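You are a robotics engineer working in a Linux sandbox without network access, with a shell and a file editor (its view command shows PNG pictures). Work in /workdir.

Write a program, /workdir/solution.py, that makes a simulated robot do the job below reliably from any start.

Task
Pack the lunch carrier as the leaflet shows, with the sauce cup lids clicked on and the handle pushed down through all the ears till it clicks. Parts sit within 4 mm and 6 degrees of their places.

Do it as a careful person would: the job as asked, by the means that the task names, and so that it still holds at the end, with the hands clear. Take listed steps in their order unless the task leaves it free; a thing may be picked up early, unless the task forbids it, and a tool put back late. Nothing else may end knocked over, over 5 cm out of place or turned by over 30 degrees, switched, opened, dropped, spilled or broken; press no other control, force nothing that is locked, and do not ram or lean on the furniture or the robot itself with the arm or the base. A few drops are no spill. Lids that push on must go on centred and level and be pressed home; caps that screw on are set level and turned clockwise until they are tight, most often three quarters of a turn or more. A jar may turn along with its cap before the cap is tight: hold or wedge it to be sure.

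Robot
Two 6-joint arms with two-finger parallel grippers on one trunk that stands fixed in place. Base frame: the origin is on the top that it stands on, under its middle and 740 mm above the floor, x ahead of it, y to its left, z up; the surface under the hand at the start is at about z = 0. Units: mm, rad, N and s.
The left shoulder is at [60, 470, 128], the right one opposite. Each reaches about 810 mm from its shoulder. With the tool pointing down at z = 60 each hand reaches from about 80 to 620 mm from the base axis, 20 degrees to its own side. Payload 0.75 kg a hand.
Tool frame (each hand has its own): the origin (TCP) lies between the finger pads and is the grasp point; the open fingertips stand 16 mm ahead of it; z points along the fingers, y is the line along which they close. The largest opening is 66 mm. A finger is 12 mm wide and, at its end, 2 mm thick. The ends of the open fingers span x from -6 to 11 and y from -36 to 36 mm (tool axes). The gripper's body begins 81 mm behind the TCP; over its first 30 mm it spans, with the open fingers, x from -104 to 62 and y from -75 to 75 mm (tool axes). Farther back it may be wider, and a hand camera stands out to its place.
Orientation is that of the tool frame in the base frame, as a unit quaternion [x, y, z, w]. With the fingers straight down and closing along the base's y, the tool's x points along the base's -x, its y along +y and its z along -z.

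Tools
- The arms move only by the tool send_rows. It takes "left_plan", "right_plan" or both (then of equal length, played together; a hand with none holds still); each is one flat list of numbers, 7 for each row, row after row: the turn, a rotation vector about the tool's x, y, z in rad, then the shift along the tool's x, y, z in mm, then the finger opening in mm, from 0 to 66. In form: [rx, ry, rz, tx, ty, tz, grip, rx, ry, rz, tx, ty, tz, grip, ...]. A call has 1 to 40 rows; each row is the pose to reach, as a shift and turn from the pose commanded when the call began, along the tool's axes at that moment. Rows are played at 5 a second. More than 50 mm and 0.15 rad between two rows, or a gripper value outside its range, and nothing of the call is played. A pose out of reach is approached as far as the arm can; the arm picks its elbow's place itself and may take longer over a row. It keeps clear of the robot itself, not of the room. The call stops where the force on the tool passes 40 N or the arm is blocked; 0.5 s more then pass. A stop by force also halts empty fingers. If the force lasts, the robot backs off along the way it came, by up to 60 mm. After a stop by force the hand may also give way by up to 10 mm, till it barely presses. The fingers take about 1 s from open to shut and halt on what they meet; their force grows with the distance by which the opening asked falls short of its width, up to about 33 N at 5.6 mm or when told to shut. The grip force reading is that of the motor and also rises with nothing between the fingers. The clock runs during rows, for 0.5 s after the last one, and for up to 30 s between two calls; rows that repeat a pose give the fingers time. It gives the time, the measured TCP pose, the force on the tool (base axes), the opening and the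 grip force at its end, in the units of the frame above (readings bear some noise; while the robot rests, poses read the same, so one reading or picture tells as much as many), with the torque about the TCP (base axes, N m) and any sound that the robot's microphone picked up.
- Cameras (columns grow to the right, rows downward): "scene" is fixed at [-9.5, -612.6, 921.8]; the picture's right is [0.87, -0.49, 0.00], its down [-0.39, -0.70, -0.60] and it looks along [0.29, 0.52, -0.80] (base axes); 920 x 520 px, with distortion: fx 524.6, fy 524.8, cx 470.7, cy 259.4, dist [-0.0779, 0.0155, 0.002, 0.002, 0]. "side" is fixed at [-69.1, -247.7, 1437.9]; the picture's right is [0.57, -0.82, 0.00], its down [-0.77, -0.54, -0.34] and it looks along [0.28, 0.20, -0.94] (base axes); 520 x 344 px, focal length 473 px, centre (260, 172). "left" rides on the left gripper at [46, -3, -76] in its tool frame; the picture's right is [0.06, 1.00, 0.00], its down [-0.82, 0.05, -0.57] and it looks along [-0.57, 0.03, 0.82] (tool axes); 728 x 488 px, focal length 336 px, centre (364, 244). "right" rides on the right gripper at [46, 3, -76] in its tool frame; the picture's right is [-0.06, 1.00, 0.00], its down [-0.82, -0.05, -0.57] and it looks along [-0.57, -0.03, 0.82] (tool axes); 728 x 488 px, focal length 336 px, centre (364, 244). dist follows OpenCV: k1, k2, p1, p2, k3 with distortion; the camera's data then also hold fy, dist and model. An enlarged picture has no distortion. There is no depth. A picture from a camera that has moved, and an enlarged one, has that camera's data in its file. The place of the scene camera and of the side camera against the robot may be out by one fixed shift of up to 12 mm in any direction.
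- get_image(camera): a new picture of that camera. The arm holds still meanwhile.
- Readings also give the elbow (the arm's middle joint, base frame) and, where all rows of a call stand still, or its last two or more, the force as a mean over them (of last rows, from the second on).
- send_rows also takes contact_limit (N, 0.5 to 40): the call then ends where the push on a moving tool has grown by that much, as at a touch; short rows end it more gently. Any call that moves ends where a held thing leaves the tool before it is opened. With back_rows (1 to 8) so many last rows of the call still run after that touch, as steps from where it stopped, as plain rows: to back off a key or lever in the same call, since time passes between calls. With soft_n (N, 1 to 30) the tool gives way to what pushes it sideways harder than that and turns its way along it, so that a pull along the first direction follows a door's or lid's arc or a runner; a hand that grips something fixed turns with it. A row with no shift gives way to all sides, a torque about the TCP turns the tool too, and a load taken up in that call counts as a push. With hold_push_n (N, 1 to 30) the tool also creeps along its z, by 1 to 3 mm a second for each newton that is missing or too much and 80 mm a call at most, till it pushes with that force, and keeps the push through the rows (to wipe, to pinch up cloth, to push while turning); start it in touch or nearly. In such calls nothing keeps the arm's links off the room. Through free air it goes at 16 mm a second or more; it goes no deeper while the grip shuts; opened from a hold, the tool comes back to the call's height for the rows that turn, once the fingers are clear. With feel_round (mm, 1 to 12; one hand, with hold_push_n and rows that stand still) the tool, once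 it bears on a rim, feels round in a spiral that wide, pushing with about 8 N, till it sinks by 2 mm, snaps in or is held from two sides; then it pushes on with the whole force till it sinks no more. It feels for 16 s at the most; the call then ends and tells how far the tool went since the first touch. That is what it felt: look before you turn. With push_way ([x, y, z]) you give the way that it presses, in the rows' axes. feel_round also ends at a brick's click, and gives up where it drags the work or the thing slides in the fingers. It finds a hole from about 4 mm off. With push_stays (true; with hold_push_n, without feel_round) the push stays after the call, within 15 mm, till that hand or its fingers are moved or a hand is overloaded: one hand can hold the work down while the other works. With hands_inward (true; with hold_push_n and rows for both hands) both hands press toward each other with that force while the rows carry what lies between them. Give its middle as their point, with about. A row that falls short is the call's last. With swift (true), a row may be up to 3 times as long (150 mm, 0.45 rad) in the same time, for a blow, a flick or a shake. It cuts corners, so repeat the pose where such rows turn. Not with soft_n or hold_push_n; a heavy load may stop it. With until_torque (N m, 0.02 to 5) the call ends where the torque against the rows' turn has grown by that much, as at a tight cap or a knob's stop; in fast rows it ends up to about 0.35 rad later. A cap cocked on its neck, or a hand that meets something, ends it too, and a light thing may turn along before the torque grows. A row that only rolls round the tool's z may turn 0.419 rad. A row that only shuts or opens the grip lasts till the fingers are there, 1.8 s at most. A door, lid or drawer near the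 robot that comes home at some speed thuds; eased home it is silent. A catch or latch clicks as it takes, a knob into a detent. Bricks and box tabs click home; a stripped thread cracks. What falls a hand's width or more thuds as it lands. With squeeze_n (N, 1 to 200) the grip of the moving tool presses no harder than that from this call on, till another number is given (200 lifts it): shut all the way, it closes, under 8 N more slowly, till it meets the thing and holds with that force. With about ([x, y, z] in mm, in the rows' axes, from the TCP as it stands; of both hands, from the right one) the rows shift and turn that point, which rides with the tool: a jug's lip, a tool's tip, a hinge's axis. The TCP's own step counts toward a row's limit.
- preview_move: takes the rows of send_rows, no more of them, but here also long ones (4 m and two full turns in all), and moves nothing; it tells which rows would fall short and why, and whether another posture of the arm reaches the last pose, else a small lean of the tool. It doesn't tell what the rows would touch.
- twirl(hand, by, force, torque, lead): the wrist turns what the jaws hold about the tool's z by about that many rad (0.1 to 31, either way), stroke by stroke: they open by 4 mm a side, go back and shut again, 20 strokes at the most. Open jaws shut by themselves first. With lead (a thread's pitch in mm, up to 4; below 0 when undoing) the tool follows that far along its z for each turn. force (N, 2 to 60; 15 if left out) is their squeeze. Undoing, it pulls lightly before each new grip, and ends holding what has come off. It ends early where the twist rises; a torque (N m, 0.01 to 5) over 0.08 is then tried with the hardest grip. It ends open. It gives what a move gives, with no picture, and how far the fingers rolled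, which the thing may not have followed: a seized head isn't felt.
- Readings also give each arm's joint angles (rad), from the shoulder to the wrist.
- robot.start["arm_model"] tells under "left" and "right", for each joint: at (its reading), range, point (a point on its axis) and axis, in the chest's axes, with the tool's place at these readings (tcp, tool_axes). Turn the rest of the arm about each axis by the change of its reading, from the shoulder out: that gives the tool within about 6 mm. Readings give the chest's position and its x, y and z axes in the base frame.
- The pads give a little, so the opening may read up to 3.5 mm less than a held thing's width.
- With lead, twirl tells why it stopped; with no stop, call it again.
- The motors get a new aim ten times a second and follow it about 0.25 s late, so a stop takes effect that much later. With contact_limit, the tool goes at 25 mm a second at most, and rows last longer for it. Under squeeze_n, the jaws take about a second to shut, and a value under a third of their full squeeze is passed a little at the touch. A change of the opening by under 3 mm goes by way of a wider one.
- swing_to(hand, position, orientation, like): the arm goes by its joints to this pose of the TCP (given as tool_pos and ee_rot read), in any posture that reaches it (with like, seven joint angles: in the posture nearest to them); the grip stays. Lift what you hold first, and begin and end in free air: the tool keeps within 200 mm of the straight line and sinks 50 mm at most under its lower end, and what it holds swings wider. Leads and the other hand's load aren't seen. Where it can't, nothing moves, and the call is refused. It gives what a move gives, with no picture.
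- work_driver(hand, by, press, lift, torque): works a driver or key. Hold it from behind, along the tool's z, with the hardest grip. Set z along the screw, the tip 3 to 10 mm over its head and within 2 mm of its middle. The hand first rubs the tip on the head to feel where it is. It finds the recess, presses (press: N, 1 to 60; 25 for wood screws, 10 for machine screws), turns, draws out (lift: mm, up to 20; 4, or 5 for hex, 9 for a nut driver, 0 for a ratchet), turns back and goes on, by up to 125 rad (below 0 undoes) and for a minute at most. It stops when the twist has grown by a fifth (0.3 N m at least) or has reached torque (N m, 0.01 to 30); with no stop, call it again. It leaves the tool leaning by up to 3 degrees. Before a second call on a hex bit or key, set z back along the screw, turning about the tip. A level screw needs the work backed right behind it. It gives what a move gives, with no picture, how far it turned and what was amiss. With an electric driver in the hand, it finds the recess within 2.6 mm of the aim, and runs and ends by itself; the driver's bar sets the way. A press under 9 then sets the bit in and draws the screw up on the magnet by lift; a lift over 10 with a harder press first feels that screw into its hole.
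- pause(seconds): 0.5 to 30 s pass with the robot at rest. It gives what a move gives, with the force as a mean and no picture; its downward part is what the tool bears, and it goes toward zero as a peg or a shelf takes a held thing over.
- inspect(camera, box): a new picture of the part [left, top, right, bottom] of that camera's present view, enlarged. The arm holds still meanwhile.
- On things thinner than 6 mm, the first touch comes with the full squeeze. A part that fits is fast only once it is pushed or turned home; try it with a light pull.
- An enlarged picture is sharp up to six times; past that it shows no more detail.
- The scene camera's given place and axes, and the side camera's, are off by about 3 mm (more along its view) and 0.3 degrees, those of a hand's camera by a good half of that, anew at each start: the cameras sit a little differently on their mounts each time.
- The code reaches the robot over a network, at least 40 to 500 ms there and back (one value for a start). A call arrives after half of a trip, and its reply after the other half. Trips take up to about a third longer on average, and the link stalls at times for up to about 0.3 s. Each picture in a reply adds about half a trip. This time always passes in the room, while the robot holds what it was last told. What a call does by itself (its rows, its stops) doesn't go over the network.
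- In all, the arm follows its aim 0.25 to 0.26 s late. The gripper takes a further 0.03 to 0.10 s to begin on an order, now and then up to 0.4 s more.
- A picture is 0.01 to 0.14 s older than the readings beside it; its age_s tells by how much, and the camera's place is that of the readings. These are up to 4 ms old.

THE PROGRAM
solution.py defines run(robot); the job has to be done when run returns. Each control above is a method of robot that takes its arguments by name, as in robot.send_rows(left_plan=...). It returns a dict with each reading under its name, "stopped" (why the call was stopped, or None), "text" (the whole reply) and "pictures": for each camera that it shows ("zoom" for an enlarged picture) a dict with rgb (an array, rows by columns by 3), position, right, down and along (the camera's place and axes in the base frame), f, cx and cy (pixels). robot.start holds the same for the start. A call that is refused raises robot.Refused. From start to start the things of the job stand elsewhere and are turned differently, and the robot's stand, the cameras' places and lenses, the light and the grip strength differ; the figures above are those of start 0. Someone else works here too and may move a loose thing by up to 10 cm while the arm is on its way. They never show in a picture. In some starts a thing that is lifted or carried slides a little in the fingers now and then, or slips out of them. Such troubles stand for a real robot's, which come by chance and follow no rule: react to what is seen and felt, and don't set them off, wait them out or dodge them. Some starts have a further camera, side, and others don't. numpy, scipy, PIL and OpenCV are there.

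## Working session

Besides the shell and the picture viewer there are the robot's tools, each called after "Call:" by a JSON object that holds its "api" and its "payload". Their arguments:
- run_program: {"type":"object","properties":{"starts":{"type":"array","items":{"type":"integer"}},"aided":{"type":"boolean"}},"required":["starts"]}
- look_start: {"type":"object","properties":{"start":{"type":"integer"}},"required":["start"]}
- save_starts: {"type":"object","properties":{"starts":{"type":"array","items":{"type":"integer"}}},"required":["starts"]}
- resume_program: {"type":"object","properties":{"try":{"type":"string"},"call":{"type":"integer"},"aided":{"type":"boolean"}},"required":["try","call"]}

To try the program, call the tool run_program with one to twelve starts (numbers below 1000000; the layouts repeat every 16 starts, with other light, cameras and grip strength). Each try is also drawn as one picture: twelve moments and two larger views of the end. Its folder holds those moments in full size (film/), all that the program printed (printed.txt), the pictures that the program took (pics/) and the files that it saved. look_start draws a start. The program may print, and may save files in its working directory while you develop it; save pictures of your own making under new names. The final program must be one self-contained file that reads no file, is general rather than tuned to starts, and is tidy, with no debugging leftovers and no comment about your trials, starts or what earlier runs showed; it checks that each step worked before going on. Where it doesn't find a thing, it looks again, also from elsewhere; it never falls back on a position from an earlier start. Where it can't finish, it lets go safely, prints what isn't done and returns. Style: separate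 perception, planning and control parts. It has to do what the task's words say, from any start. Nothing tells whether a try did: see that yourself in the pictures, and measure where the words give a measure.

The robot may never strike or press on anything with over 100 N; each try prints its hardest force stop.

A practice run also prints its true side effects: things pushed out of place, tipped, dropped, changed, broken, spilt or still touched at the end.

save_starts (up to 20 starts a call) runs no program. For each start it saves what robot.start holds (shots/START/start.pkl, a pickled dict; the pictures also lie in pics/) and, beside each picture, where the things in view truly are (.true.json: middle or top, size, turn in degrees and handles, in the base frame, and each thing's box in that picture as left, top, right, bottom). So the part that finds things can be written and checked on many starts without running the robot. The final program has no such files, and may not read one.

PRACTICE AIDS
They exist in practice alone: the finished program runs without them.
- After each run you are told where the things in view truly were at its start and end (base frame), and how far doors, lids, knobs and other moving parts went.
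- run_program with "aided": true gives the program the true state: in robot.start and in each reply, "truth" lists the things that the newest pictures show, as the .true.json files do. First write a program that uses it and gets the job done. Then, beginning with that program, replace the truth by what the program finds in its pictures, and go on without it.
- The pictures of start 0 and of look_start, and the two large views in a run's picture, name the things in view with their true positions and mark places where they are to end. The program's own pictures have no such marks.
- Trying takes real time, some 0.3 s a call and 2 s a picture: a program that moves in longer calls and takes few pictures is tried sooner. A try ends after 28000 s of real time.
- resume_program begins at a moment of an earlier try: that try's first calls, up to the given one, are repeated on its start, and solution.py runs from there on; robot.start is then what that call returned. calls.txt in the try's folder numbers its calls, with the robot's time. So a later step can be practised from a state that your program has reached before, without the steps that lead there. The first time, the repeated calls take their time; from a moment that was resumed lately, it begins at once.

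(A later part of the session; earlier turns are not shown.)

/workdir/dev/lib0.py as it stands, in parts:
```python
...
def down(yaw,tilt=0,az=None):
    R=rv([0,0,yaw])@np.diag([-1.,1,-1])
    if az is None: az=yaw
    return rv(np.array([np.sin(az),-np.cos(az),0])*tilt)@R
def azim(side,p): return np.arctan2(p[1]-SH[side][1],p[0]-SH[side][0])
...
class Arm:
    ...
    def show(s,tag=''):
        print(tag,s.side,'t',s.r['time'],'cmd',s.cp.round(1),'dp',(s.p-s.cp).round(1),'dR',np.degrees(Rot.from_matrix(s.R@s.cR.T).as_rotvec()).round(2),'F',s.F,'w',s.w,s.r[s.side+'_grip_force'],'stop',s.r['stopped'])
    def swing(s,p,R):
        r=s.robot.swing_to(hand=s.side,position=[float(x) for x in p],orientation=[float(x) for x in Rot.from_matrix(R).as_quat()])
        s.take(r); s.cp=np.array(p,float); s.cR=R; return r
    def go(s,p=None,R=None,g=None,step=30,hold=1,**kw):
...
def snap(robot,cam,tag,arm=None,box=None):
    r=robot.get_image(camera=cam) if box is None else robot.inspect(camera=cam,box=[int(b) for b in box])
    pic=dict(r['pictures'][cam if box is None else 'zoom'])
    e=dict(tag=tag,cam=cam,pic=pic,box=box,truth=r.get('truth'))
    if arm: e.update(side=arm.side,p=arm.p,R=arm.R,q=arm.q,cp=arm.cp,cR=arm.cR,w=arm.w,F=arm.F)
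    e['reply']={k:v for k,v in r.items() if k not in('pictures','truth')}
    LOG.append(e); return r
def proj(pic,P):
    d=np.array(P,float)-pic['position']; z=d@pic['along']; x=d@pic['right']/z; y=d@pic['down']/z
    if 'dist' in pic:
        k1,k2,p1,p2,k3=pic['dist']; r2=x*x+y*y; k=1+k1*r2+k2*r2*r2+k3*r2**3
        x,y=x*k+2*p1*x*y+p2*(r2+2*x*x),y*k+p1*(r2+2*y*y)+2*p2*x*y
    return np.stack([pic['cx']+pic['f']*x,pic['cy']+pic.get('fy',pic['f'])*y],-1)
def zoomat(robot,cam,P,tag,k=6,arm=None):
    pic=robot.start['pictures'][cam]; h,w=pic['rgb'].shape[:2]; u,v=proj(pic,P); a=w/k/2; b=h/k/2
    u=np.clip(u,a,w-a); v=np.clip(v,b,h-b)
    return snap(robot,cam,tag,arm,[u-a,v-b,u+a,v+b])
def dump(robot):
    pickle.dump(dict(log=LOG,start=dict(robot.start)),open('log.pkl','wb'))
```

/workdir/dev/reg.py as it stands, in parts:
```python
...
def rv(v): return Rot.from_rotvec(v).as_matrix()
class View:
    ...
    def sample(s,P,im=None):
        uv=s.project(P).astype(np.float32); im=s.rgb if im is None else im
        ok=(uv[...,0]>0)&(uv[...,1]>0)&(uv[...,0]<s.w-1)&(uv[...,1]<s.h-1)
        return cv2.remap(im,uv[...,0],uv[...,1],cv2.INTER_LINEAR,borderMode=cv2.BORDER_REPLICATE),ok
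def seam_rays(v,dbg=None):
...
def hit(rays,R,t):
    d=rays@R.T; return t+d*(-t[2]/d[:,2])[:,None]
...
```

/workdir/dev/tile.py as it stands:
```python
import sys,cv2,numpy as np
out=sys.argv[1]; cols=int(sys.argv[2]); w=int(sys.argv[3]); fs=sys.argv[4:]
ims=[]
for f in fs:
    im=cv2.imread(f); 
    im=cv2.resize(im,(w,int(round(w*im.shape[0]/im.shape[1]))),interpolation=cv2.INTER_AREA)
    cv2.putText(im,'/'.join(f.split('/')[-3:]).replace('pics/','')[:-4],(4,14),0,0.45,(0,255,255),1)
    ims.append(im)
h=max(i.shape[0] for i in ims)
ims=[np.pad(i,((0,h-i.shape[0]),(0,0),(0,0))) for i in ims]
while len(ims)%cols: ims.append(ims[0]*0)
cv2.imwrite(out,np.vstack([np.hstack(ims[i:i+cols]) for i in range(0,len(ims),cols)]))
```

```bash
cd /workdir; cat >> dev/reg.py <<'E'
def near(x,xs):
    i=np.clip(np.searchsorted(xs,x),1,len(xs)-1); a=x-xs[i-1]; b=x-xs[i]
    return np.where(abs(a)<abs(b),a,b)
def register(v,xs,ys):
    A,B=seam_rays(v)
    a=A[::max(1,len(A)//300)]
    g=np.radians(np.arange(-7.5,8,1.25)); W=np.stack(np.meshgrid(g,g,g),-1).reshape(-1,3)
    d=np.einsum('nij,kj->nki',rv(W),a@v.R0.T); u=-d[...,0]/d[...,2]
    best=(-1,)
    for dz in (-20,-12,-4,4,12):
        c=np.exp(2j*np.pi*(v.t0[0]+u*(v.t0[2]+dz)-xs[8])/45).mean(1); dx=-np.angle(c)*45/2/np.pi; s=abs(c)-(dx/60)**2; i=s.argmax()
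        if s[i]>best[0]: best=(s[i],np.r_[W[i],dx[i],0,dz])
    x=best[1]
    def res(x,useB=True):
        R=rv(x[:3])@v.R0; t=v.t0+x[3:]
        P=hit(A[::3],R,t); Q=hit(B[::2],R,t)
        w=lambda P:1/np.hypot(1,((P-t)**2).sum(1)/t[2]/v.f*.7)
        return np.r_[near(P[:,0],xs)*w(P),near(Q[:,1],ys)*w(Q)*useB,x[3:]*.01]
    for fs in (3,.5): x=least_squares(res,x,loss='cauchy',f_scale=fs,x_scale=[.003]*3+[1]*3,args=(False,)).x
    Q=hit(B,rv(x[:3])@v.R0,v.t0+x[3:]); dy=np.arange(-30,30,.5); x[4]+=dy[np.argmax([(abs(near(Q[:,1]+d,ys))<1).sum() for d in dy])]
    for fs in (.5,.15): s=least_squares(res,x,loss='cauchy',f_scale=fs,x_scale=[.003]*3+[1]*3); x=s.x
    v.R=rv(x[:3])@v.R0; v.t=v.t0+x[3:]
    return x,np.median(abs(s.fun)),len(A),len(B)
E
cat > dev/a3.py <<'E'
import sys; sys.path.insert(0,'dev')
from reg import *
np.set_printoptions(suppress=True,linewidth=200,precision=2)
D=pickle.load(open('runs/003_start0/log.pkl','rb')); log=D['log']
xs=np.array([-38.9, 6.81, 51.59, 96.46, 142.17, 187.96, 232.62, 277.44, 323.09, 368.94, 413.67, 458.52, 504.04, 550.02, 594.62, 639.37, 685.1, 730.85, 775.58]); k=45/45.2485
xs=(xs-277.44)*k+275; ys=(np.array([-626.5,-421.9,-73.3,131.15,479.85])+73.3)*k-73
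out=[]
for e in log:
    if e['cam'] in('left','right'):
        v=View(e['pic']); x,m,na,nb=register(v,xs,ys)
        Rt=rv(x[:3])@e['R']; pt=v.t+rv(x[:3])@(e['p']-v.t0)
        out.append(dict(side=e['side'],q=e['q'],p=e['p'],R=e['R'],pt=pt,Rt=Rt,cp=e['cp'],cR=e['cR'],tag=e['tag'],m=m,F=e['F']))
        if e['side']=='left': print(e['tag'],np.degrees(x[:3]),pt-e['p'],round(m,3),na,nb)
pickle.dump(out,open('dev/true0.pkl','wb'))
E
time python3 dev/a3.py
```

```text
rand [ 0.34 -0.73 -1.66] [-0.5  -3.64  0.42] 0.041 1185 224
rand [ 0.62 -0.67 -1.5 ] [ 0.76 -5.09  0.94] 0.038 2030 219
rand [ 0.28 -0.75 -1.43] [-0.56 -4.06  0.13] 0.048 2699 179
rand [ 0.45 -0.52 -1.55] [ 0.12 -4.22  0.66] 0.038 2675 128
rand [ 0.24 -0.68 -1.5 ] [ 1.28 -5.48  0.98] 0.047 2051 321
rand [ 0.68 -0.38 -1.42] [ 1.49 -4.46  0.84] 0.049 2635 337
rand [ 0.38 -0.57 -1.62] [ 1.47 -5.15  1.06] 0.049 1427 196
rand [ 0.33 -0.52 -1.52] [ 2.51 -4.82  0.57] 0.043 2875 373
rand [ 0.25 -0.61 -1.57] [ 0.13 -4.98  0.62] 0.041 2006 261
rand [ 0.34 -0.75 -1.52] [-0.28 -4.17  0.35] 0.041 1470 235
rand [ 0.22 -0.55 -1.52] [-0.15 -3.88  0.46] 0.042 1851 303
rand [ 0.13 -0.49 -1.53] [-0.02 -4.26  0.44] 0.035 2471 213
rand [ 0.21 -0.57 -1.64] [ 0.77 -5.3   0.73] 0.04 1474 300
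rand [ 0.14 -0.49 -1.47] [ 0.26 -4.96  0.47] 0.045 3103 380
rand [ 0.61 -0.39 -1.59] [ 2.18 -3.87  0.69] 0.036 2372 284
rand [ 0.42 -0.53 -1.49] [ 2.53 -4.37  0.81] 0.044 2738 292
step [ 0.03 -0.46 -1.62] [-0.05 -4.77  0.43] 0.037 1317 181
step [ 0.04 -0.48 -1.62] [-0.13 -4.81  0.29] 0.036 1301 188
step [ 0.05 -0.47 -1.62] [-0.1  -4.72  0.53] 0.038 1274 172
step [ 0.04 -0.46 -1.63] [ 0.1  -5.02  0.51] 0.034 1272 171
step [ 0.04 -0.46 -1.63] [ 0.07 -4.94  0.51] 0.036 1297 170
step [ 0.04 -0.46 -1.63] [ 0.06 -5.    0.57] 0.037 1299 172
step [ 0.04 -0.49 -1.63] [-0.03 -4.64  0.49] 0.034 1290 175
step [ 0.06 -0.45 -1.64] [-0.11 -4.97  0.54] 0.036 1266 167
step [ 0.04 -0.44 -1.61] [ 0.04 -4.93  0.66] 0.037 1215 166
step [ 0.04 -0.44 -1.64] [-0.21 -4.89  0.43] 0.038 1200 159
step [ 0.04 -0.43 -1.63] [-0.14 -4.83  0.38] 0.036 1198 162
step [ 0.05 -0.46 -1.63] [-0.04 -4.96  0.66] 0.033 1241 173
step [ 0.04 -0.46 -1.62] [-0.06 -4.88  0.28] 0.037 1260 172
step [ 0.05 -0.47 -1.63] [-0.06 -4.9   0.39] 0.034 1285 171
step [ 0.05 -0.45 -1.61] [ 0.1  -4.99  0.48] 0.035 1279 178
step [ 0.04 -0.45 -1.62] [-0.03 -4.76  0.43] 0.037 1300 191
step [ 0.04 -0.47 -1.61] [-0.15 -4.81  0.56] 0.033 1312 174
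step [ 0.04 -0.46 -1.62] [ 0.05 -4.66  0.42] 0.037 1297 177
step [ 0.05 -0.47 -1.62] [-0.05 -4.73  0.44] 0.035 1304 166
step [ 0.06 -0.46 -1.62] [ 0.05 -4.92  0.46] 0.039 1330 181
step [ 0.06 -0.46 -1.62] [ 0.22 -4.87  0.6 ] 0.037 1321 187
step [ 0.05 -0.47 -1.63] [-0.   -4.89  0.32] 0.04 1317 195
step [ 0.04 -0.46 -1.62] [-0.12 -4.89  0.38] 0.035 1281 194
step [ 0.05 -0.45 -1.62] [-0.18 -4.79  0.44] 0.035 1317 180
step [ 0.04 -0.45 -1.61] [ 0.03 -4.8   0.48] 0.032 1298 172
real	0m26.171s
user	0m23.573s
sys	0m3.069s
```

```bash
cd /workdir; cat > dev/kin.py <<'E'
import numpy as np
from scipy.spatial.transform import Rotation as Rot
def rv(v): return Rot.from_rotvec(v).as_matrix()
def lg(R): return Rot.from_matrix(R).as_rotvec()
IDX=[0,1,3,4,5,6]
class Chain:
    def __init__(s,m):
        s.at=np.array(m['at'])[IDX]; s.pt=np.array(m['point'])[IDX]+[0,0,128]; s.ax=np.array(m['axis'])[IDX]; s.ax/=np.linalg.norm(s.ax,axis=1)[:,None]
        s.tcp=np.array(m['tcp'])+[0,0,128]; s.R=Rot.from_matrix(np.array(m['tool_axes']).T).as_matrix(); s.rng=np.array(m['range'])[IDX]
    def fk(s,q):
        R=np.eye(3); t=np.zeros(3); P=[];A=[]
        Rs=rv(s.ax*(q-s.at)[:,None])
        for j in range(6):
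            P.append(R@s.pt[j]+t); A.append(R@s.ax[j]); t=t+R@(s.pt[j]-Rs[j]@s.pt[j]); R=R@Rs[j]
        p=R@s.tcp+t; P=np.array(P); A=np.array(A)
        return p,R@s.R,np.vstack([np.cross(A,p-P).T,A.T]),P,A
    def ik(s,p,R,q):
        q=q.copy()
        for i in range(30):
            a,b,J,_,_=s.fk(q); e=np.r_[p-a,lg(R@b.T)]; d=np.linalg.solve(J,e); q+=d*min(1,.4/abs(d).max())
            if abs(d).max()<1e-6: break
        return q
    def grav(s,q):
        p,R,J,P,A=s.fk(q)
        ms=[(1,(P[1]+P[2])/2+(P[2]-P[1])*.2,.8),(2,(P[2]+P[3])/2,.32),(3,(P[3]+P[4])/2,.41),(4,P[4]+R[:,2]*40,.12),(5,p-R[:,2]*100-R[:,0]*10,.6)]
        return np.array([sum(A[j]@np.cross(c-P[j],[0,0,-9.81*m]) for k,c,m in ms if k>=j) for j in range(6)])/1000
E
cat > dev/a4.py <<'E'
import sys,pickle; sys.path.insert(0,'dev')
from kin import *
np.set_printoptions(suppress=True,linewidth=200,precision=2)
D=pickle.load(open('shots/0/start.pkl','rb')); T=pickle.load(open('dev/true0.pkl','rb'))
for side in ('left','right'):
    C=Chain(D['arm_model'][side]); H=[];Y=[]; fk=[]
    for e in [e for e in T if e['side']==side]:
        q=e['q'][IDX]; p,R,J,P,A=C.fk(q); g=C.grav(q); fk.append(np.r_[p-e['p'],np.degrees(lg(R@e['R'].T))])
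        M=np.zeros((6,6)); M[:3,:3]=R; M[3:,3:]=R
        G=np.zeros((6,3)); G[0,0]=G[1,1]=G[2,2]=1
        H.append(np.hstack([J,(J*g)[:,1:],M,G])); Y.append(np.r_[e['pt']-e['p'],lg(e['Rt']@e['R'].T)])
        qc=C.ik(e['cp'],e['cR'],q)
        if side=='left' or e['tag']=='rand': print(e['tag'][0],((q-qc)*1000).round(0),g[1:],)
    print('fk',np.mean(fk,0),np.std(fk,0))
    H=np.array(H);Y=np.array(Y); W=np.r_[[1/.2]*3,[1/.0005]*3]; sd=np.r_[[.03]*6,[.01]*5,[2]*3,[.003]*3,5,5,1]
    x=np.linalg.lstsq(np.vstack([(H*W[:,None]).reshape(-1,len(sd)),np.diag(1/sd)]),np.r_[(Y*W).ravel(),0*sd],rcond=None)[0]
    r=Y-H@x; print(side,'off',np.degrees(x[:6]),'sag',np.degrees(x[6:11]),'mount',x[11:14],np.degrees(x[14:17]),x[17:]); print('res',r[:,:3].std(0),np.degrees(r[:,3:].std(0)),abs(r[:,:3]).max(),np.degrees(abs(r[:,3:]).max()), 'raw',Y[:,:3].mean(0),np.degrees(Y[:,3:].mean(0)))
E
time python3 dev/a4.py
```

```text
r [ 1. 11.  9. -4.  9. 10.] [ 4.8   3.37 -0.04  0.2  -0.01]
r [ 3. 18. 19. -0. -6. -6.] [3.33 3.66 0.01 0.24 0.  ]
r [-4.  7. 17.  1. -1.  3.] [ 6.5   3.61 -0.04  0.19 -0.01]
r [-1. 14.  0.  1. -0. -1.] [ 1.56  3.56 -0.03  0.13 -0.  ]
r [-18.  12.   8.   4.   5. -19.] [5.08 3.59 0.04 0.16 0.01]
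r [ 7. 15.  1. -3.  1.  4.] [1.35 3.6  0.01 0.19 0.  ]
r [-5.  9.  8. -4.  9. -8.] [4.51 3.39 0.04 0.14 0.01]
r [-12.  20.  14.  -3.  -0. -10.] [3.58 3.51 0.06 0.07 0.01]
r [-5.  7. 16.  0.  1.  9.] [ 4.76  3.55 -0.    0.13 -0.  ]
r [ 4.  3. 21. -1.  8.  3.] [ 5.15  3.62 -0.04  0.2  -0.01]
r [-10.  -1.  25.   1.  -2.   0.] [ 5.51  3.53 -0.04  0.1  -0.  ]
r [-2. 12.  5. -2.  4. -1.] [ 3.92  3.49 -0.02  0.05 -0.  ]
r [-4.  8. 16.  1.  2. -4.] [5.44 3.37 0.03 0.1  0.  ]
r [ 9. 12.  8.  0.  3. 10.] [5.97 3.48 0.   0.07 0.  ]
r [ 7. 18. -1. -1.  1. -0.] [2.17 3.52 0.05 0.13 0.01]
r [-7.  2. 16.  1. -1. -6.] [2.88 3.54 0.06 0.1  0.01]
s [-5.  6. 16.  2.  1.  8.] [ 6.47  3.39 -0.    0.04  0.  ]
s [-1.  8. 14.  2. -1.  7.] [ 6.49  3.39 -0.    0.04  0.  ]
s [ 3.  7. 18.  2. -0.  7.] [ 6.5   3.39 -0.    0.04  0.  ]
s [ 5.  4. 20.  2. -2.  8.] [ 6.5   3.39 -0.    0.04  0.  ]
s [ 1.  7. 16.  2. -0.  4.] [ 6.5   3.39 -0.    0.04  0.  ]
s [-3. 11.  9.  2.  1. -0.] [ 6.51  3.39 -0.    0.04  0.  ]
s [-7. 14.  5.  2. -1. -4.] [ 6.51  3.4  -0.    0.05  0.  ]
s [-5. 20.  5.  2. -1. -3.] [ 6.5   3.39 -0.    0.04  0.  ]
s [-4. 26.  7.  0. -3. -1.] [ 6.49  3.37  0.    0.04 -0.  ]
s [-2. 31.  5.  0.  0.  1.] [ 6.47  3.36  0.    0.04 -0.  ]
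s [-4. 25. 14.  0. -2. -1.] [ 6.47  3.36  0.    0.03 -0.  ]
s [-5. 17. 14.  0.  1. -1.] [ 6.48  3.38  0.    0.04 -0.  ]
s [-7. 11. 19.  0. -1. -2.] [ 6.48  3.38  0.    0.04 -0.  ]
s [-5. 12. 17.  0. -1. -2.] [ 6.49  3.39  0.    0.04 -0.  ]
s [-5. 14. 17.  0. -3. -1.] [ 6.49  3.39  0.    0.04 -0.  ]
s [-5. 15. 17.  0. -2. -1.] [ 6.49  3.39  0.    0.04 -0.  ]
s [-5. 14. 13.  0.  2. -1.] [ 6.49  3.39  0.    0.04 -0.  ]
s [-5. 14.  7.  0.  2. -1.] [ 6.51  3.4   0.    0.04 -0.  ]
s [-3. 13.  3.  0.  3. -1.] [ 6.51  3.4   0.    0.05 -0.  ]
s [-3. 13.  3. -2.  1. -8.] [ 6.51  3.4   0.    0.05 -0.  ]
s [-3. 13.  5. -2. -1. -8.] [ 6.51  3.4   0.    0.05 -0.  ]
s [-3. 13.  7. -0.  1. -7.] [ 6.5   3.39  0.    0.05 -0.  ]
s [-3. 13.  7. -2. -1.  4.] [ 6.51  3.4   0.    0.05 -0.  ]
s [-3. 13.  7. -3. -1.  7.] [ 6.51  3.4   0.    0.05 -0.  ]
s [-3. 13.  9. -2. -4.  6.] [ 6.51  3.39  0.    0.05 -0.  ]
fk [ 0.08  0.02 -0.02 -0.   -0.   -0.  ] [0.27 0.28 0.33 0.06 0.05 0.06]
left off [ 0.11 -0.04  0.09 -0.43 -0.2  -1.4 ] sag [ 0.01 -0.    0.13  0.04  0.06] mount [-0.43 -1.5   0.18] [-0.05 -0.03  0.01] [ 0.47 -3.85  1.05]
res [0.1  0.11 0.11] [0.01 0.01 0.01] 0.2571241022546715 0.03945446945982464 raw [ 0.27 -4.73  0.53] [ 0.17 -0.5  -1.59]
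r [-8. -1. 22.  2.  7.  1.] [2.77 3.58 0.03 0.19 0.01]
r [-2. 11.  3. -2. -2. -4.] [ 0.52  3.57 -0.05  0.22 -0.02]
r [ 0. -2. 22. -1. -0.  2.] [0.99 3.65 0.04 0.24 0.01]
r [-1.  9.  1.  1.  4. 12.] [ 0.33  3.68 -0.03  0.24 -0.01]
r [-4.  1. 19. -1.  5. -4.] [2.67 3.52 0.06 0.15 0.01]
r [-5.  5. 18.  0.  4.  2.] [5.44 3.59 0.   0.15 0.  ]
r [ 7. 24. 21.  1. -3. -2.] [5.38 3.53 0.05 0.1  0.01]
r [10. 16. -7. -2. 10. 16.] [ 2.66  3.41 -0.03  0.09 -0.  ]
r [-4. -2. 26.  2.  0. -3.] [ 3.99  3.57 -0.02  0.16 -0.  ]
r [15. 17. 19. -4.  0. 10.] [ 3.6   3.54 -0.04  0.1  -0.  ]
r [-1. 12.  6.  1. -4. -4.] [1.52 3.67 0.03 0.23 0.01]
r [ 5.  2.  5. -1. -1. -8.] [1.65 3.49 0.06 0.09 0.01]
r [-6.  4. 17. -1. -1.  7.] [ 2.61  3.36 -0.04  0.05 -0.  ]
r [-5.  6. 18. -1. -1. -4.] [4.96 3.58 0.03 0.24 0.01]
r [ 2. 23.  3.  1. -6.  6.] [ 4.36  3.45 -0.03  0.15 -0.  ]
r [15.  7.  3. -8. -3.  9.] [0.96 3.62 0.03 0.24 0.01]
fk [ 0.07 -0.01  0.06 -0.01 -0.    0.  ] [0.2  0.23 0.28 0.08 0.05 0.07]
right off [-0.05 -0.39  0.4   1.45  1.92 -2.12] sag [ 0.05  0.05 -0.45  0.16 -0.59] mount [-0.   -1.13  1.73] [ 0.31 -0.18 -0.02] [ 9.39 -6.48  2.4 ]
res [0.32 0.21 0.2 ] [0.08 0.05 0.03] 0.8817855879946435 0.34296326149073786 raw [  2.   -12.68  -1.97] [-1.41  1.93  1.77]
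real	0m0.421s
user	0m0.567s
sys	0m0.044s
```

```bash
cd /workdir; cat > dev/a5.py <<'E'
import sys,pickle; sys.path.insert(0,'dev')
from kin import *
np.set_printoptions(suppress=True,linewidth=200,precision=2)
D=pickle.load(open('shots/0/start.pkl','rb')); T=pickle.load(open('dev/true0.pkl','rb'))
side='right'
C=Chain(D['arm_model'][side])
for e in [e for e in T if e['side']==side][:20]:
    q=e['q'][IDX]; p,R,J,P,A=C.fk(q); g=C.grav(q)
    y=np.r_[e['pt']-e['p']-[.5,-3.8,1],lg(e['Rt']@e['R'].T)]
    print(np.degrees(q).round(0),np.degrees(np.linalg.solve(J,y)),y[:3],np.degrees(y[3:]),g[1:],round(e['m'],3))
E
python3 dev/a5.py
```

```text
[ 53. -19. 119.   0.  67.  32.] [-1.84  0.37  0.11  1.52  1.8  -3.92] [ 0.02 -7.8  -4.  ] [-1.44  1.86  1.73] [2.77 3.58 0.03 0.19 0.01] 0.057
[ 28. -42. 145.  -0.  58. -70.] [-3.34  1.37 -0.22  3.05  0.69 -6.02] [ 0.22 -3.   -4.23] [0.05 2.12 1.64] [ 0.52  3.57 -0.05  0.22 -0.02] 0.038
[ 31. -37. 120.   0.  79.  49.] [-2.54  0.84 -0.05  2.14  1.44 -4.68] [-1.04 -3.77 -4.58] [-0.59  2.25  2.16] [0.99 3.65 0.04 0.24 0.01] 0.039
[ 44. -45. 136.   0.  71. -35.] [-3.75  0.65  0.24  2.66  0.97 -6.11] [ 0.14 -5.05 -4.72] [-0.7  1.9  2. ] [ 0.33  3.68 -0.03  0.24 -0.01] 0.037
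[ 50. -19. 121.   0.  65.  84.] [-1.87  0.5   0.    1.67  2.01 -4.02] [-0.8  -7.75 -4.21] [-1.46  2.17  1.7 ] [2.67 3.52 0.06 0.15 0.01] 0.04
[73.  7. 85.  0. 80.  1.] [-1.28 -0.16  0.77  1.26  1.68 -3.39] [ 2.41 -9.91 -4.11] [-1.97  1.38  2.03] [5.44 3.59 0.   0.15 0.  ] 0.03
[73.  7. 83.  0. 84. 61.] [-1.22 -0.16  0.77  1.15  1.95 -3.34] [  1.78 -10.69  -3.91] [-2.21  1.51  2.11] [5.38 3.53 0.05 0.1  0.01] 0.048
[ 59. -18. 123.  -0.  72. -33.] [-2.14  0.22  0.29  1.48  1.5  -4.23] [ 0.82 -8.14 -2.86] [-1.11  2.05  1.7 ] [ 2.66  3.41 -0.03  0.09 -0.  ] 0.033
[ 63.  -7. 105.   0.  72. -18.] [-1.62  0.1   0.39  1.46  1.63 -3.71] [ 1.29 -8.68 -3.86] [-1.51  1.7   1.83] [ 3.99  3.57 -0.02  0.16 -0.  ] 0.038
[ 59. -11. 103.  -0.  82. -44.] [-1.69  0.17  0.26  1.55  1.58 -3.83] [ 0.38 -7.45 -2.92] [-1.13  2.06  2.06] [ 3.6   3.54 -0.04  0.1  -0.  ] 0.044
[ 58. -32. 120.   0.  75.  37.] [-2.4   0.26  0.27  1.82  1.83 -4.56] [ 0.33 -7.78 -4.7 ] [-1.75  1.63  2.01] [1.52 3.67 0.03 0.23 0.01] 0.072
[ 36. -29. 128.   0.  74.  73.] [-2.11  0.85 -0.17  1.55  1.7  -4.19] [-1.77 -5.17 -3.15] [-0.55  2.54  1.82] [1.65 3.49 0.06 0.09 0.01] 0.032
[ 47. -18. 124.  -0.  73. -53.] [-2.06  0.49  0.04  1.58  1.37 -4.18] [-0.4  -6.19 -2.56] [-0.44  2.35  1.69] [ 2.61  3.36 -0.04  0.05 -0.  ] 0.04
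[ 69.   2. 102.   0.  58.  36.] [-1.37  0.09  0.42  1.37  1.92 -3.39] [ 2.66 -9.87 -5.39] [-2.17  1.14  1.52] [4.96 3.58 0.03 0.24 0.01] 0.035
[ 59.  -3. 109.   0.  65. -32.] [-1.64  0.24  0.17  1.52  1.64 -3.71] [ 1.54 -8.38 -3.37] [-1.3   1.81  1.6 ] [ 4.36  3.45 -0.03  0.15 -0.  ] 0.04
[ 20. -37. 137.  -0.  63.  32.] [-2.47  1.3  -0.29  2.19  1.07 -4.71] [-0.63 -3.06 -4.35] [0.   2.25 1.66] [0.96 3.62 0.03 0.24 0.01] 0.04
[66. 19. 84. -0. 78.  0.] [-1.24 -0.02  0.52  1.06  1.74 -3.23] [  2.   -10.16  -2.29] [-1.6   1.91  1.74] [ 6.43  3.39  0.    0.04 -0.  ] 0.028
[66. 19. 84. -0. 78.  0.] [-1.24  0.04  0.44  1.08  1.75 -3.23] [ 2.11 -9.89 -2.43] [-1.6   1.93  1.73] [ 6.47  3.39  0.    0.05 -0.  ] 0.028
[66. 20. 84. -0. 78.  0.] [-1.24 -0.01  0.51  1.07  1.7  -3.25] [  2.13 -10.04  -2.36] [-1.57  1.91  1.76] [ 6.49  3.39  0.    0.04 -0.  ] 0.03
[66. 20. 83. -0. 78. -0.] [-1.25  0.    0.51  1.08  1.71 -3.24] [  2.19 -10.09  -2.45] [-1.58  1.92  1.74] [ 6.51  3.39  0.    0.05 -0.  ] 0.03
```

```bash
cd /workdir; cat > dev/e2.py <<'E'
def frame(z,x):
    z=np.array(z,float); z/=np.linalg.norm(z); x=np.array(x,float); x-=z*(x@z); x/=np.linalg.norm(x); return np.stack([x,np.cross(z,x),z],1)
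def hzoom(robot,A,Ps,k,tag):
    r=snap(robot,A.side,tag+'_full',A); pic=r['pictures'][A.side]
    for P in Ps:
        u,v=proj(pic,P); a=364/k; b=244/k; u=np.clip(u,a,728-a); v=np.clip(v,b,488-b)
        snap(robot,A.side,tag,A,[u-a,v-b,u+a,v+b])
def run(robot):
    L=Arm(robot,'left'); R=Arm(robot,'right')
    C=Chain(robot.start['arm_model']['left'])
    p=np.array([240,30.,110]); R0=down(azim('left',p))
    L.swing(p+[0,0,60],R0); L.go(p)
    q0=C.ik(p,R0,L.q[IDX]); rec=[]
    def jgo(q,tag,hold=1):
        a,b=C.fk(q)[:2]; L.go(a,b,hold=hold); rec.append((tag,q.copy(),L.p,L.R,L.q[IDX],L.F,L.r['left_ft_torque'],L.r['time']))
    t=time.time()
    for j in range(6):
        for d in list(range(0,33,4))+list(range(28,-33,-4))+list(range(-28,1,4)):
            jgo(q0+np.eye(6)[j]*d/1000,j)
    print('real',time.time()-t,len(rec))
    for j in (1,2):
        for d in (-60,0):
            for i in range(5): jgo(q0+np.eye(6)[j]*d/1000,10+j,hold=1+3*i)
    pickle.dump((q0,rec),open('fric.pkl','wb'))
    L.go([330,200,280],down(0,0.35))
    hzoom(robot,L,[[665,300,180],[665,200,180],[670,110,180]],3.2,'leaf')
    L.go([330,60,280],down(0,0.35))
    hzoom(robot,L,[[670,20,180],[610,100,70],[610,20,60]],3.2,'leaf')
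    L.go([250,215,60],down(0,0.2)); hzoom(robot,L,[[366,218,16],[497,193,6]],4,'cup')
    L.go([250,215,200]); L.go([270,70,60],down(-1.6,0.3)); hzoom(robot,L,[[260,-10,35]],3,'ear')
    L.go([270,70,200]);L.go([260,-35,130],down(-1.6,0.)); hzoom(robot,L,[[258,-8,45]],4,'eartop')
    L.go([250,95,140],down(-0.1,0.)); hzoom(robot,L,[[230,88,45]],4,'eartop')
    L.go([300,400,250],down(0))
    P=np.array([450,-480,350.]); d=P-robot.start['pictures']['scene']['position']; z=[-d[2],0,d[0]]
    for F in (frame(z,d),frame(z,np.cross(z,d))):
        R.swing(P,F); R.show()
        for g in (66,30):
            R.go(g=g,hold=4); zoomat(robot,'scene',P-F[:,2]*35,'finger',3.6,R)
    dump(robot)
E
cat dev/lib0.py dev/kin.py dev/e2.py > solution.py
```

```text
(no output)
```

Call:
{"api": "run_program", "payload": {"starts": [0], "aided": true}}

```text
start 0: the program crashed; ended at 344 s after 247 calls; force stops 0; side effects: none; picture: runs/004_start0/film.png
truly, at the start (base frame, mm): teal tin middle [260.0, -72.0, 26.0], turned -88.0 degrees; cream tin middle [165.0, 95.0, 26.0], turned -6.0 degrees; yellow tin middle [456.0, 54.0, 26.0], turned 3.0 degrees; tin lid middle [348.0, -469.0, 17.0], turned 148.0 degrees; sauce cup middle [366.0, 218.0, 16.0], turned -105.0 degrees; spring roll middle [118.0, -153.0, 13.0], turned -95.0 degrees; sauce cup middle [269.0, 288.0, 16.0], turned -45.0 degrees; spring roll middle [353.0, -212.0, 13.0], turned -100.0 degrees; sauce cup lid middle [400.0, 394.0, 6.0], turned 11.0 degrees; sauce cup lid middle [497.0, 193.0, 6.0], turned 117.0 degrees; carrier handle middle [446.0, -195.0, 107.0], turned -82.0 degrees; square dish middle [257.0, -245.0, 4.0], turned -90.0 degrees; leaflet middle [665.0, 182.0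, 133.0], turned -87.0 degrees; handle holder middle [449.0, -195.0, 25.0], turned -82.0 degrees
truly, at the end (base frame, mm): teal tin middle [260.0, -72.0, 26.0], turned -88.0 degrees; cream tin middle [168.0, 91.0, 26.0], turned -8.0 degrees; yellow tin middle [456.0, 54.0, 26.0], turned 3.0 degrees; tin lid middle [348.0, -469.0, 17.0], turned 148.0 degrees; sauce cup middle [366.0, 218.0, 16.0], turned -105.0 degrees; spring roll middle [118.0, -153.0, 13.0], turned -95.0 degrees; sauce cup middle [269.0, 288.0, 16.0], turned -45.0 degrees; spring roll middle [353.0, -212.0, 13.0], turned -100.0 degrees; sauce cup lid middle [400.0, 394.0, 6.0], turned 11.0 degrees; sauce cup lid middle [497.0, 193.0, 6.0], turned 117.0 degrees; carrier handle middle [446.0, -195.0, 107.0], turned -82.0 degrees; square dish middle [257.0, -245.0, 4.0], turned -90.0 degrees; handle holder middle [449.0, -195.0, 25.0], turned -82.0 degrees; leaflet middle [665.0, 182.0, 133.0], turned -87.0 degrees
real 253.83283066749573 198
Traceback (most recent call last):
  File "solution.py", line 111, in run
    R.swing(P,F); R.show()
    ~~~~~~~^^^^^
  File "solution.py", line 19, in swing
    r=s.robot.swing_to(hand=s.side,position=[float(x) for x in p],orientation=[float(x) for x in Rot.from_matrix(R).as_quat()])
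Refused: it found no way there; nothing moved
```

```bash
cd /workdir; python3 -c "import matplotlib" ; cat > dev/a6.py <<'E'
import sys,pickle,glob; sys.path.insert(0,'dev')
from kin import *
np.set_printoptions(suppress=True,linewidth=250,precision=1)
D=pickle.load(open('shots/0/start.pkl','rb')); C=Chain(D['arm_model']['left'])
q0,rec=pickle.load(open(glob.glob('runs/004*/fric.pkl')[0],'rb'))
f=lambda a:' '.join('%3.0f'%x for x in a)
for j in (0,1,2,3,4,5,11,12):
    r=[x for x in rec if x[0]==j]; j%=10
    qm=np.array([C.ik(x[2],x[3],x[4]) for x in r]); qc=np.array([x[1] for x in r])
    print('joint',j)
    if j in(0,) or len(r)<20: print('cmd',f((qc-q0)[:,j]*1000))
    for k in ({0:(0,5),1:(1,2,4),2:(2,1,4),3:(3,),4:(4,1,2),5:(5,)}[j]): print('q%d '%k,f((qm-q0)[:,k]*1000))
E
python3 dev/a6.py; ls runs/004*/pics/*png | xargs -n1 basename | tr '\n' ' '
```

```text
joint 0
cmd   0   4   8  12  16  20  24  28  32  28  24  20  16  12   8   4   0  -4  -8 -12 -16 -20 -24 -28 -32 -28 -24 -20 -16 -12  -8  -4   0
q0    1   1   0   6  11  16  19  21  27  28  27  24  24  19  15  11   4  -1  -3  -9  -9 -13 -22 -22 -27 -27 -27 -26 -22 -17 -14  -8  -8
q5    4   4   1   5   2   3   3   3   5   2   1  -1  -1  -1  -0  -0  -2  -2  -2  -2  -2  -3  -2  -2  -2  -2   1   1  -0   1   1   3   2
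joint 1
q1   14  18  19  20  20  30  31  34  35  36  34  34  35  35  34  33  33  32  24  24  19  15  15   4   1   1   1   2   1   1   1   4   9
q2   10   5   4   5   8   7   8   6  13  12  17  12  10   9  11  11  10   9   9   8   7   7   6   8  11  10  10   9  13  13  14  12  13
q4   -5   9   6   4  -4  10   3  -0  -9  -5  -2   4   3  -2  -0  -5  -1   1  -0   1   4   1   4  -6  -6  -8  -7  -5  -7  -6  -7  -0   1
joint 2
q2   12  12  15  17  22  25  34  35  39  39  40  35  23  22  17  17  11   5   2  -1  -5  -7  -6 -15 -26 -23 -21 -18 -16  -7  -2   7   7
q1   10  10   9   9  10  10  11  11  11  11  10  11  12  12  12  12  12  13  11  13  13  14  13  15  15  14  14  15  15  14  16  15  15
q4    2  -0  -3  -4  -1  -2  -4  -5  -4  -2   1   2   7   2   4  -0   3   7   5   2   6   4  -5   4   9   1   3   0  -1  -5  -2  -8  -0
joint 3
q3    0   0   6   5  13  17  17  17  31  30  23  23  14  14   7   7  -2  -2  -2 -10 -15 -15 -25 -25 -26 -26 -27 -27 -15 -15  -7  -5  -5
joint 4
q4   -3   5   5   8   9  24  24  24  39  30  29  23  21  13  12   8   8   1   1  -8 -16 -16 -26 -22 -27 -27 -27 -22 -20  -8  -8  -8   5
q1   15  17  17  16  16  16  16  17  18  16  15  18  17  17  17  18  18  18  18  18  18  18  17  18  17  17  17  18  18  17  17  17  18
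q2   11   8   7   9   9   8   7   6   3   6   7   3   4   5   5   3   3   4   3   3   5   5   7   6   6   6   7   6   6   6   6   7   7
joint 5
q5    0   0   3   7   7  10  14  14  29  29  29  23  23  16  14  14  -1  -2  -2  -5  -7 -16 -16 -16 -29 -29 -29 -22 -22 -16 -14 -14 -11
joint 1
cmd -60 -60 -60 -60 -60   0   0   0   0   0
q1  -29 -32 -33 -33 -34  12  13  12  12  13
q2    7  11  11  10  12  12  11  12  11  10
q4    0  -3  -3  -2  -3  -4  -4  -6  -5  -5
joint 2
cmd -60 -60 -60 -60 -60   0   0   0   0   0
q2  -49 -50 -51 -52 -55 -17 -14 -16 -16 -15
q1   16  17  16  17  18  20  19  21  22  22
q4   -0   0  -1   1   2   7   5   7   8   9
000_left.png 000_right.png 000_scene.png 000_side.png 261_left.png 262_zoom.png 263_zoom.png 264_zoom.png 266_left.png 267_zoom.png 268_zoom.png 269_zoom.png 272_left.png 273_zoom.png 274_zoom.png 277_left.png 278_zoom.png 281_left.png 282_zoom.png 285_left.png 286_zoom.png Traceback (most recent call last):
  File "<string>", line 1, in <module>
    import matplotlib
ModuleNotFoundError: No module named 'matplotlib'
```

```bash
cd /workdir; P=runs/004_start0/pics; python3 dev/tile.py view/a.png 3 600 $P/26[2347-9]_zoom.png $P/27[348]_zoom.png $P/28[26]_zoom.png $P/285_left.png
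```

```text
(no output)
```

View /workdir/view/a.png

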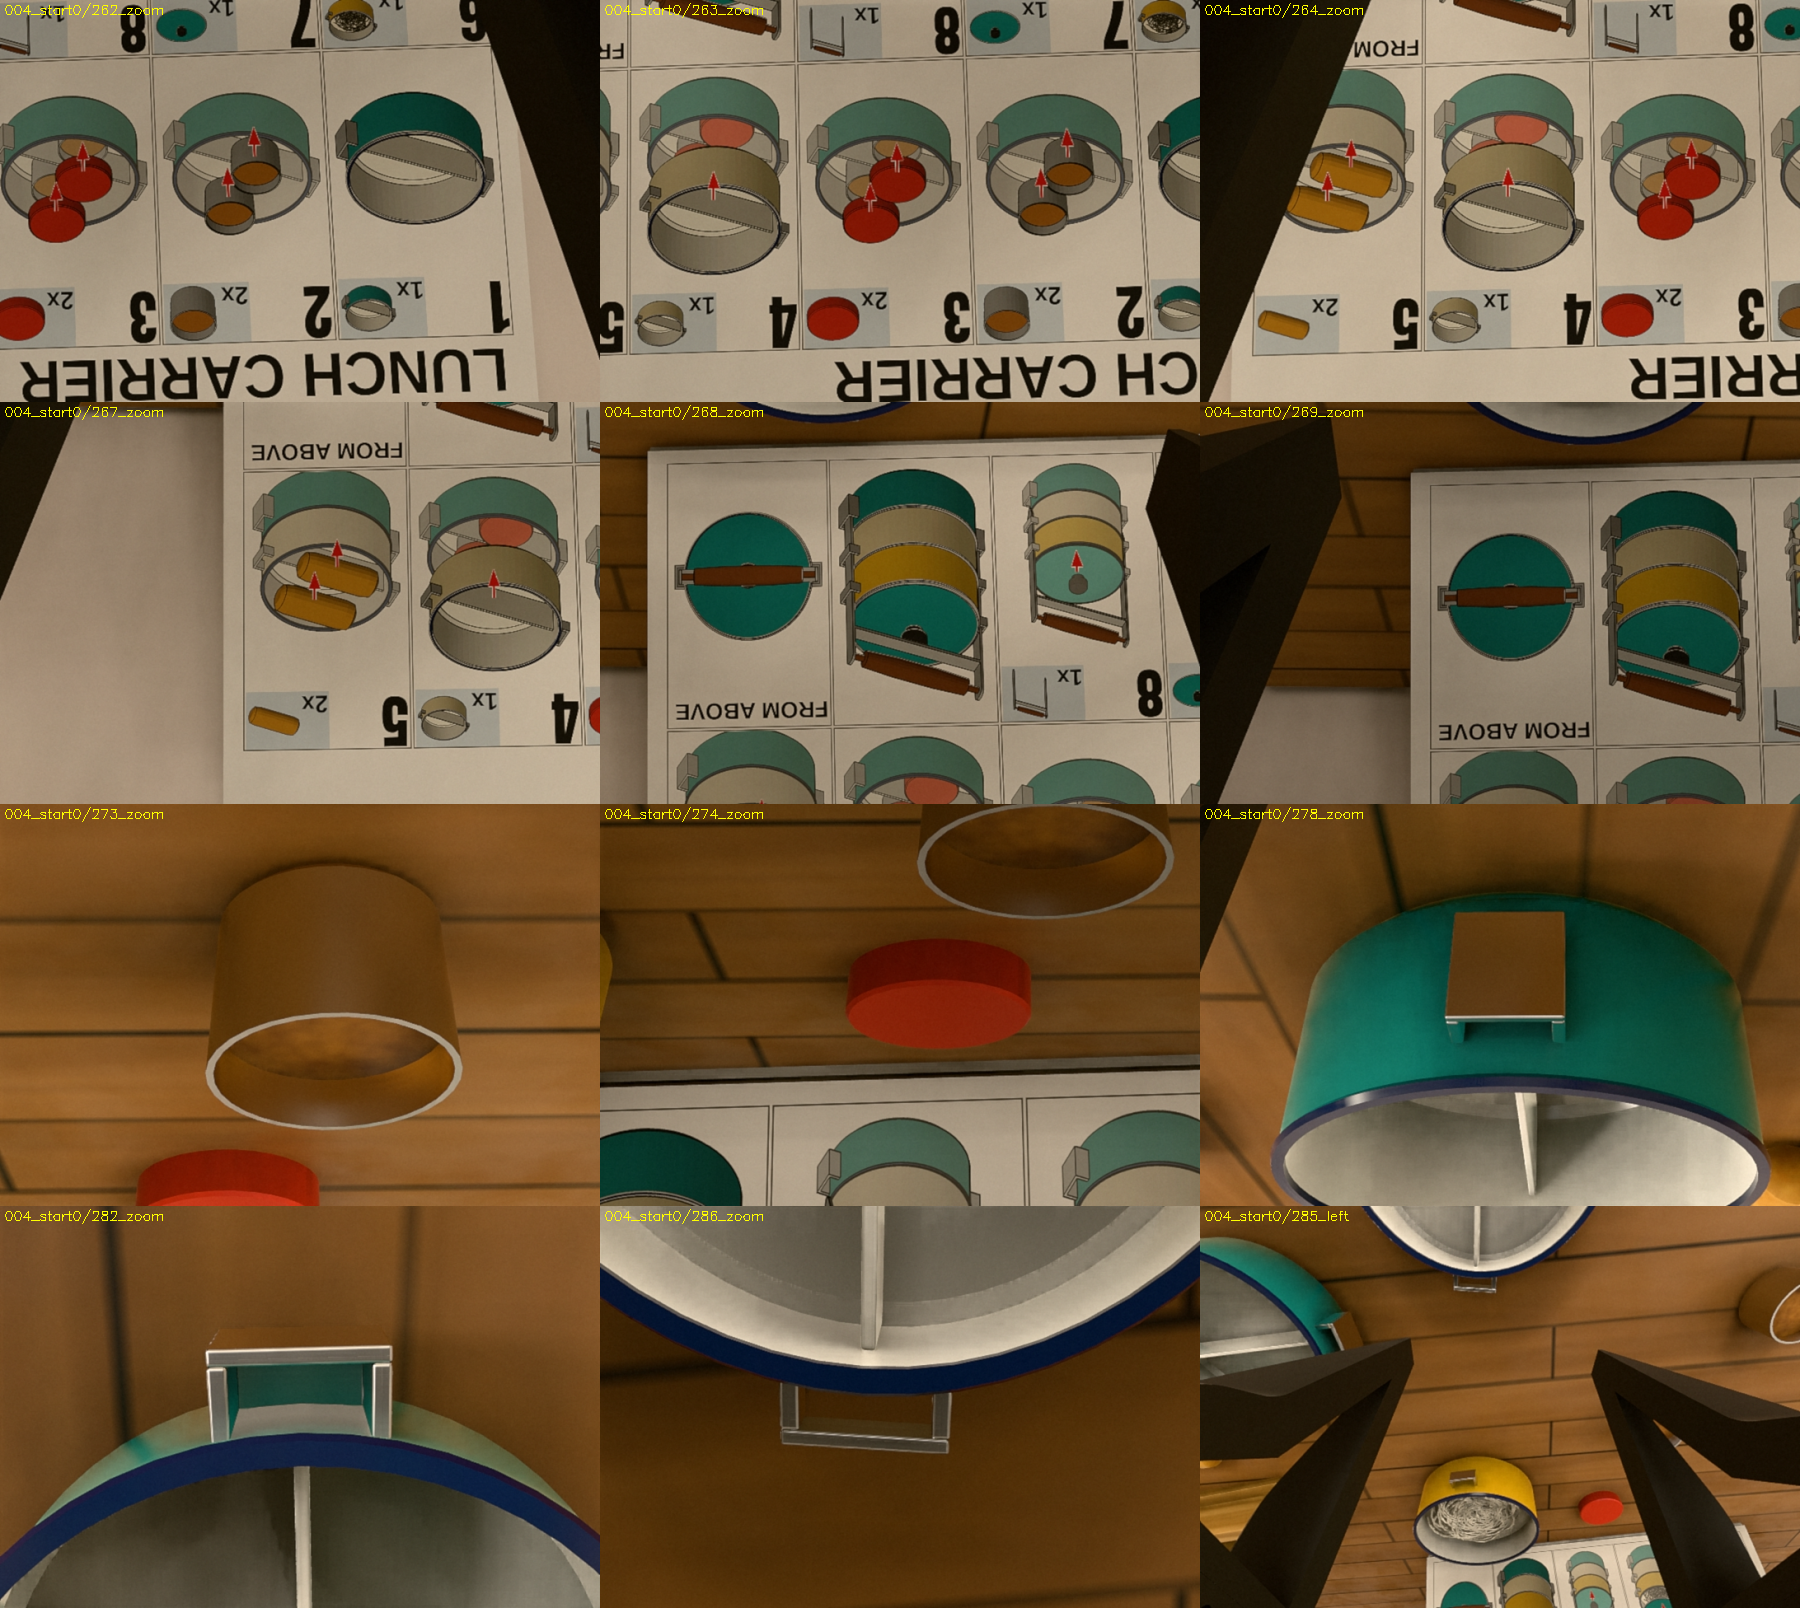

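```bash
cd /workdir; cat >> dev/reg.py <<'E'
import json
def load(f):
    d=json.load(open(f+'.json')); d['rgb']=cv2.imread(f+'.png')[:,:,::-1].copy(); return View(d)
XS=(np.array([-38.9, 6.81, 51.59, 96.46, 142.17, 187.96, 232.62, 277.44, 323.09, 368.94, 413.67, 458.52, 504.04, 550.02, 594.62, 639.37, 685.1, 730.85, 775.58])-277.44)*45/45.2485+275
YS=(np.array([-626.5,-421.9,-73.3,131.15,479.85])+73.3)*45/45.2485-73
def ortho(v,O,U,V,ur,vr,res,grid=10,lines=True):
    a,b=np.meshgrid(np.arange(ur[0],ur[1],1/res),np.arange(vr[1],vr[0],-1/res))
    im,ok=v.sample(np.array(O)+a[...,None]*np.array(U)+b[...,None]*np.array(V)); im=np.ascontiguousarray(im[:,:,::-1]); im[~ok]=0; o=im.copy()
    for u in np.arange(np.ceil(ur[0]/grid)*grid,ur[1],grid):
        x=int(round((u-ur[0])*res)); cv2.line(o,(x,0),(x,9999 if lines else 8),(0,255,255),1); cv2.putText(im,'%d'%u,(x+1,10),0,.35,(0,255,255))
    for u in np.arange(np.ceil(vr[0]/grid)*grid,vr[1],grid):
        y=int(round((vr[1]-u)*res)); cv2.line(o,(0,y),(9999 if lines else 8,y),(0,255,255),1); cv2.putText(im,'%d'%u,(0,y-2),0,.35,(0,255,255))
    return cv2.addWeighted(im,.75,o,.25,0)
E
cat > dev/a7.py <<'E'
import sys; sys.path.insert(0,'dev')
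from reg import *
P='runs/004_start0/pics/'
def z(a,b):
    f=load(P+a); print(register(f,XS,YS)[1:]); v=load(P+b); v.R,v.t=f.R,f.t; return v
y=np.radians(-87); U=np.array([np.cos(y),np.sin(y),0]); N=np.array([-U[1],U[0],0]); t=np.radians(62); V=N*np.cos(t)+np.array([0,0,np.sin(t)])
O=np.array([665,182-3.8,3])-N*96.5
a=ortho(z('261_left','262_zoom'),O,U,V,(-205,45),(140,235),7)
b=ortho(z('266_left','267_zoom'),O,U,V,(35,205),(130,235),7)
c=ortho(z('266_left','268_zoom'),O,U,V,(40,120),(5,135),7)
H=c.shape[0]; b=np.pad(b,((0,H-b.shape[0]),(0,0),(0,0)))
cv2.imwrite('view/a.png',np.vstack([a,np.hstack([b,c])]))
E
python3 dev/a7.py
```

```text
(np.float64(0.03683767423839001), 2024, 246)
(np.float64(0.031179748340729008), 2053, 256)
(np.float64(0.031179748340729008), 2053, 256)
```

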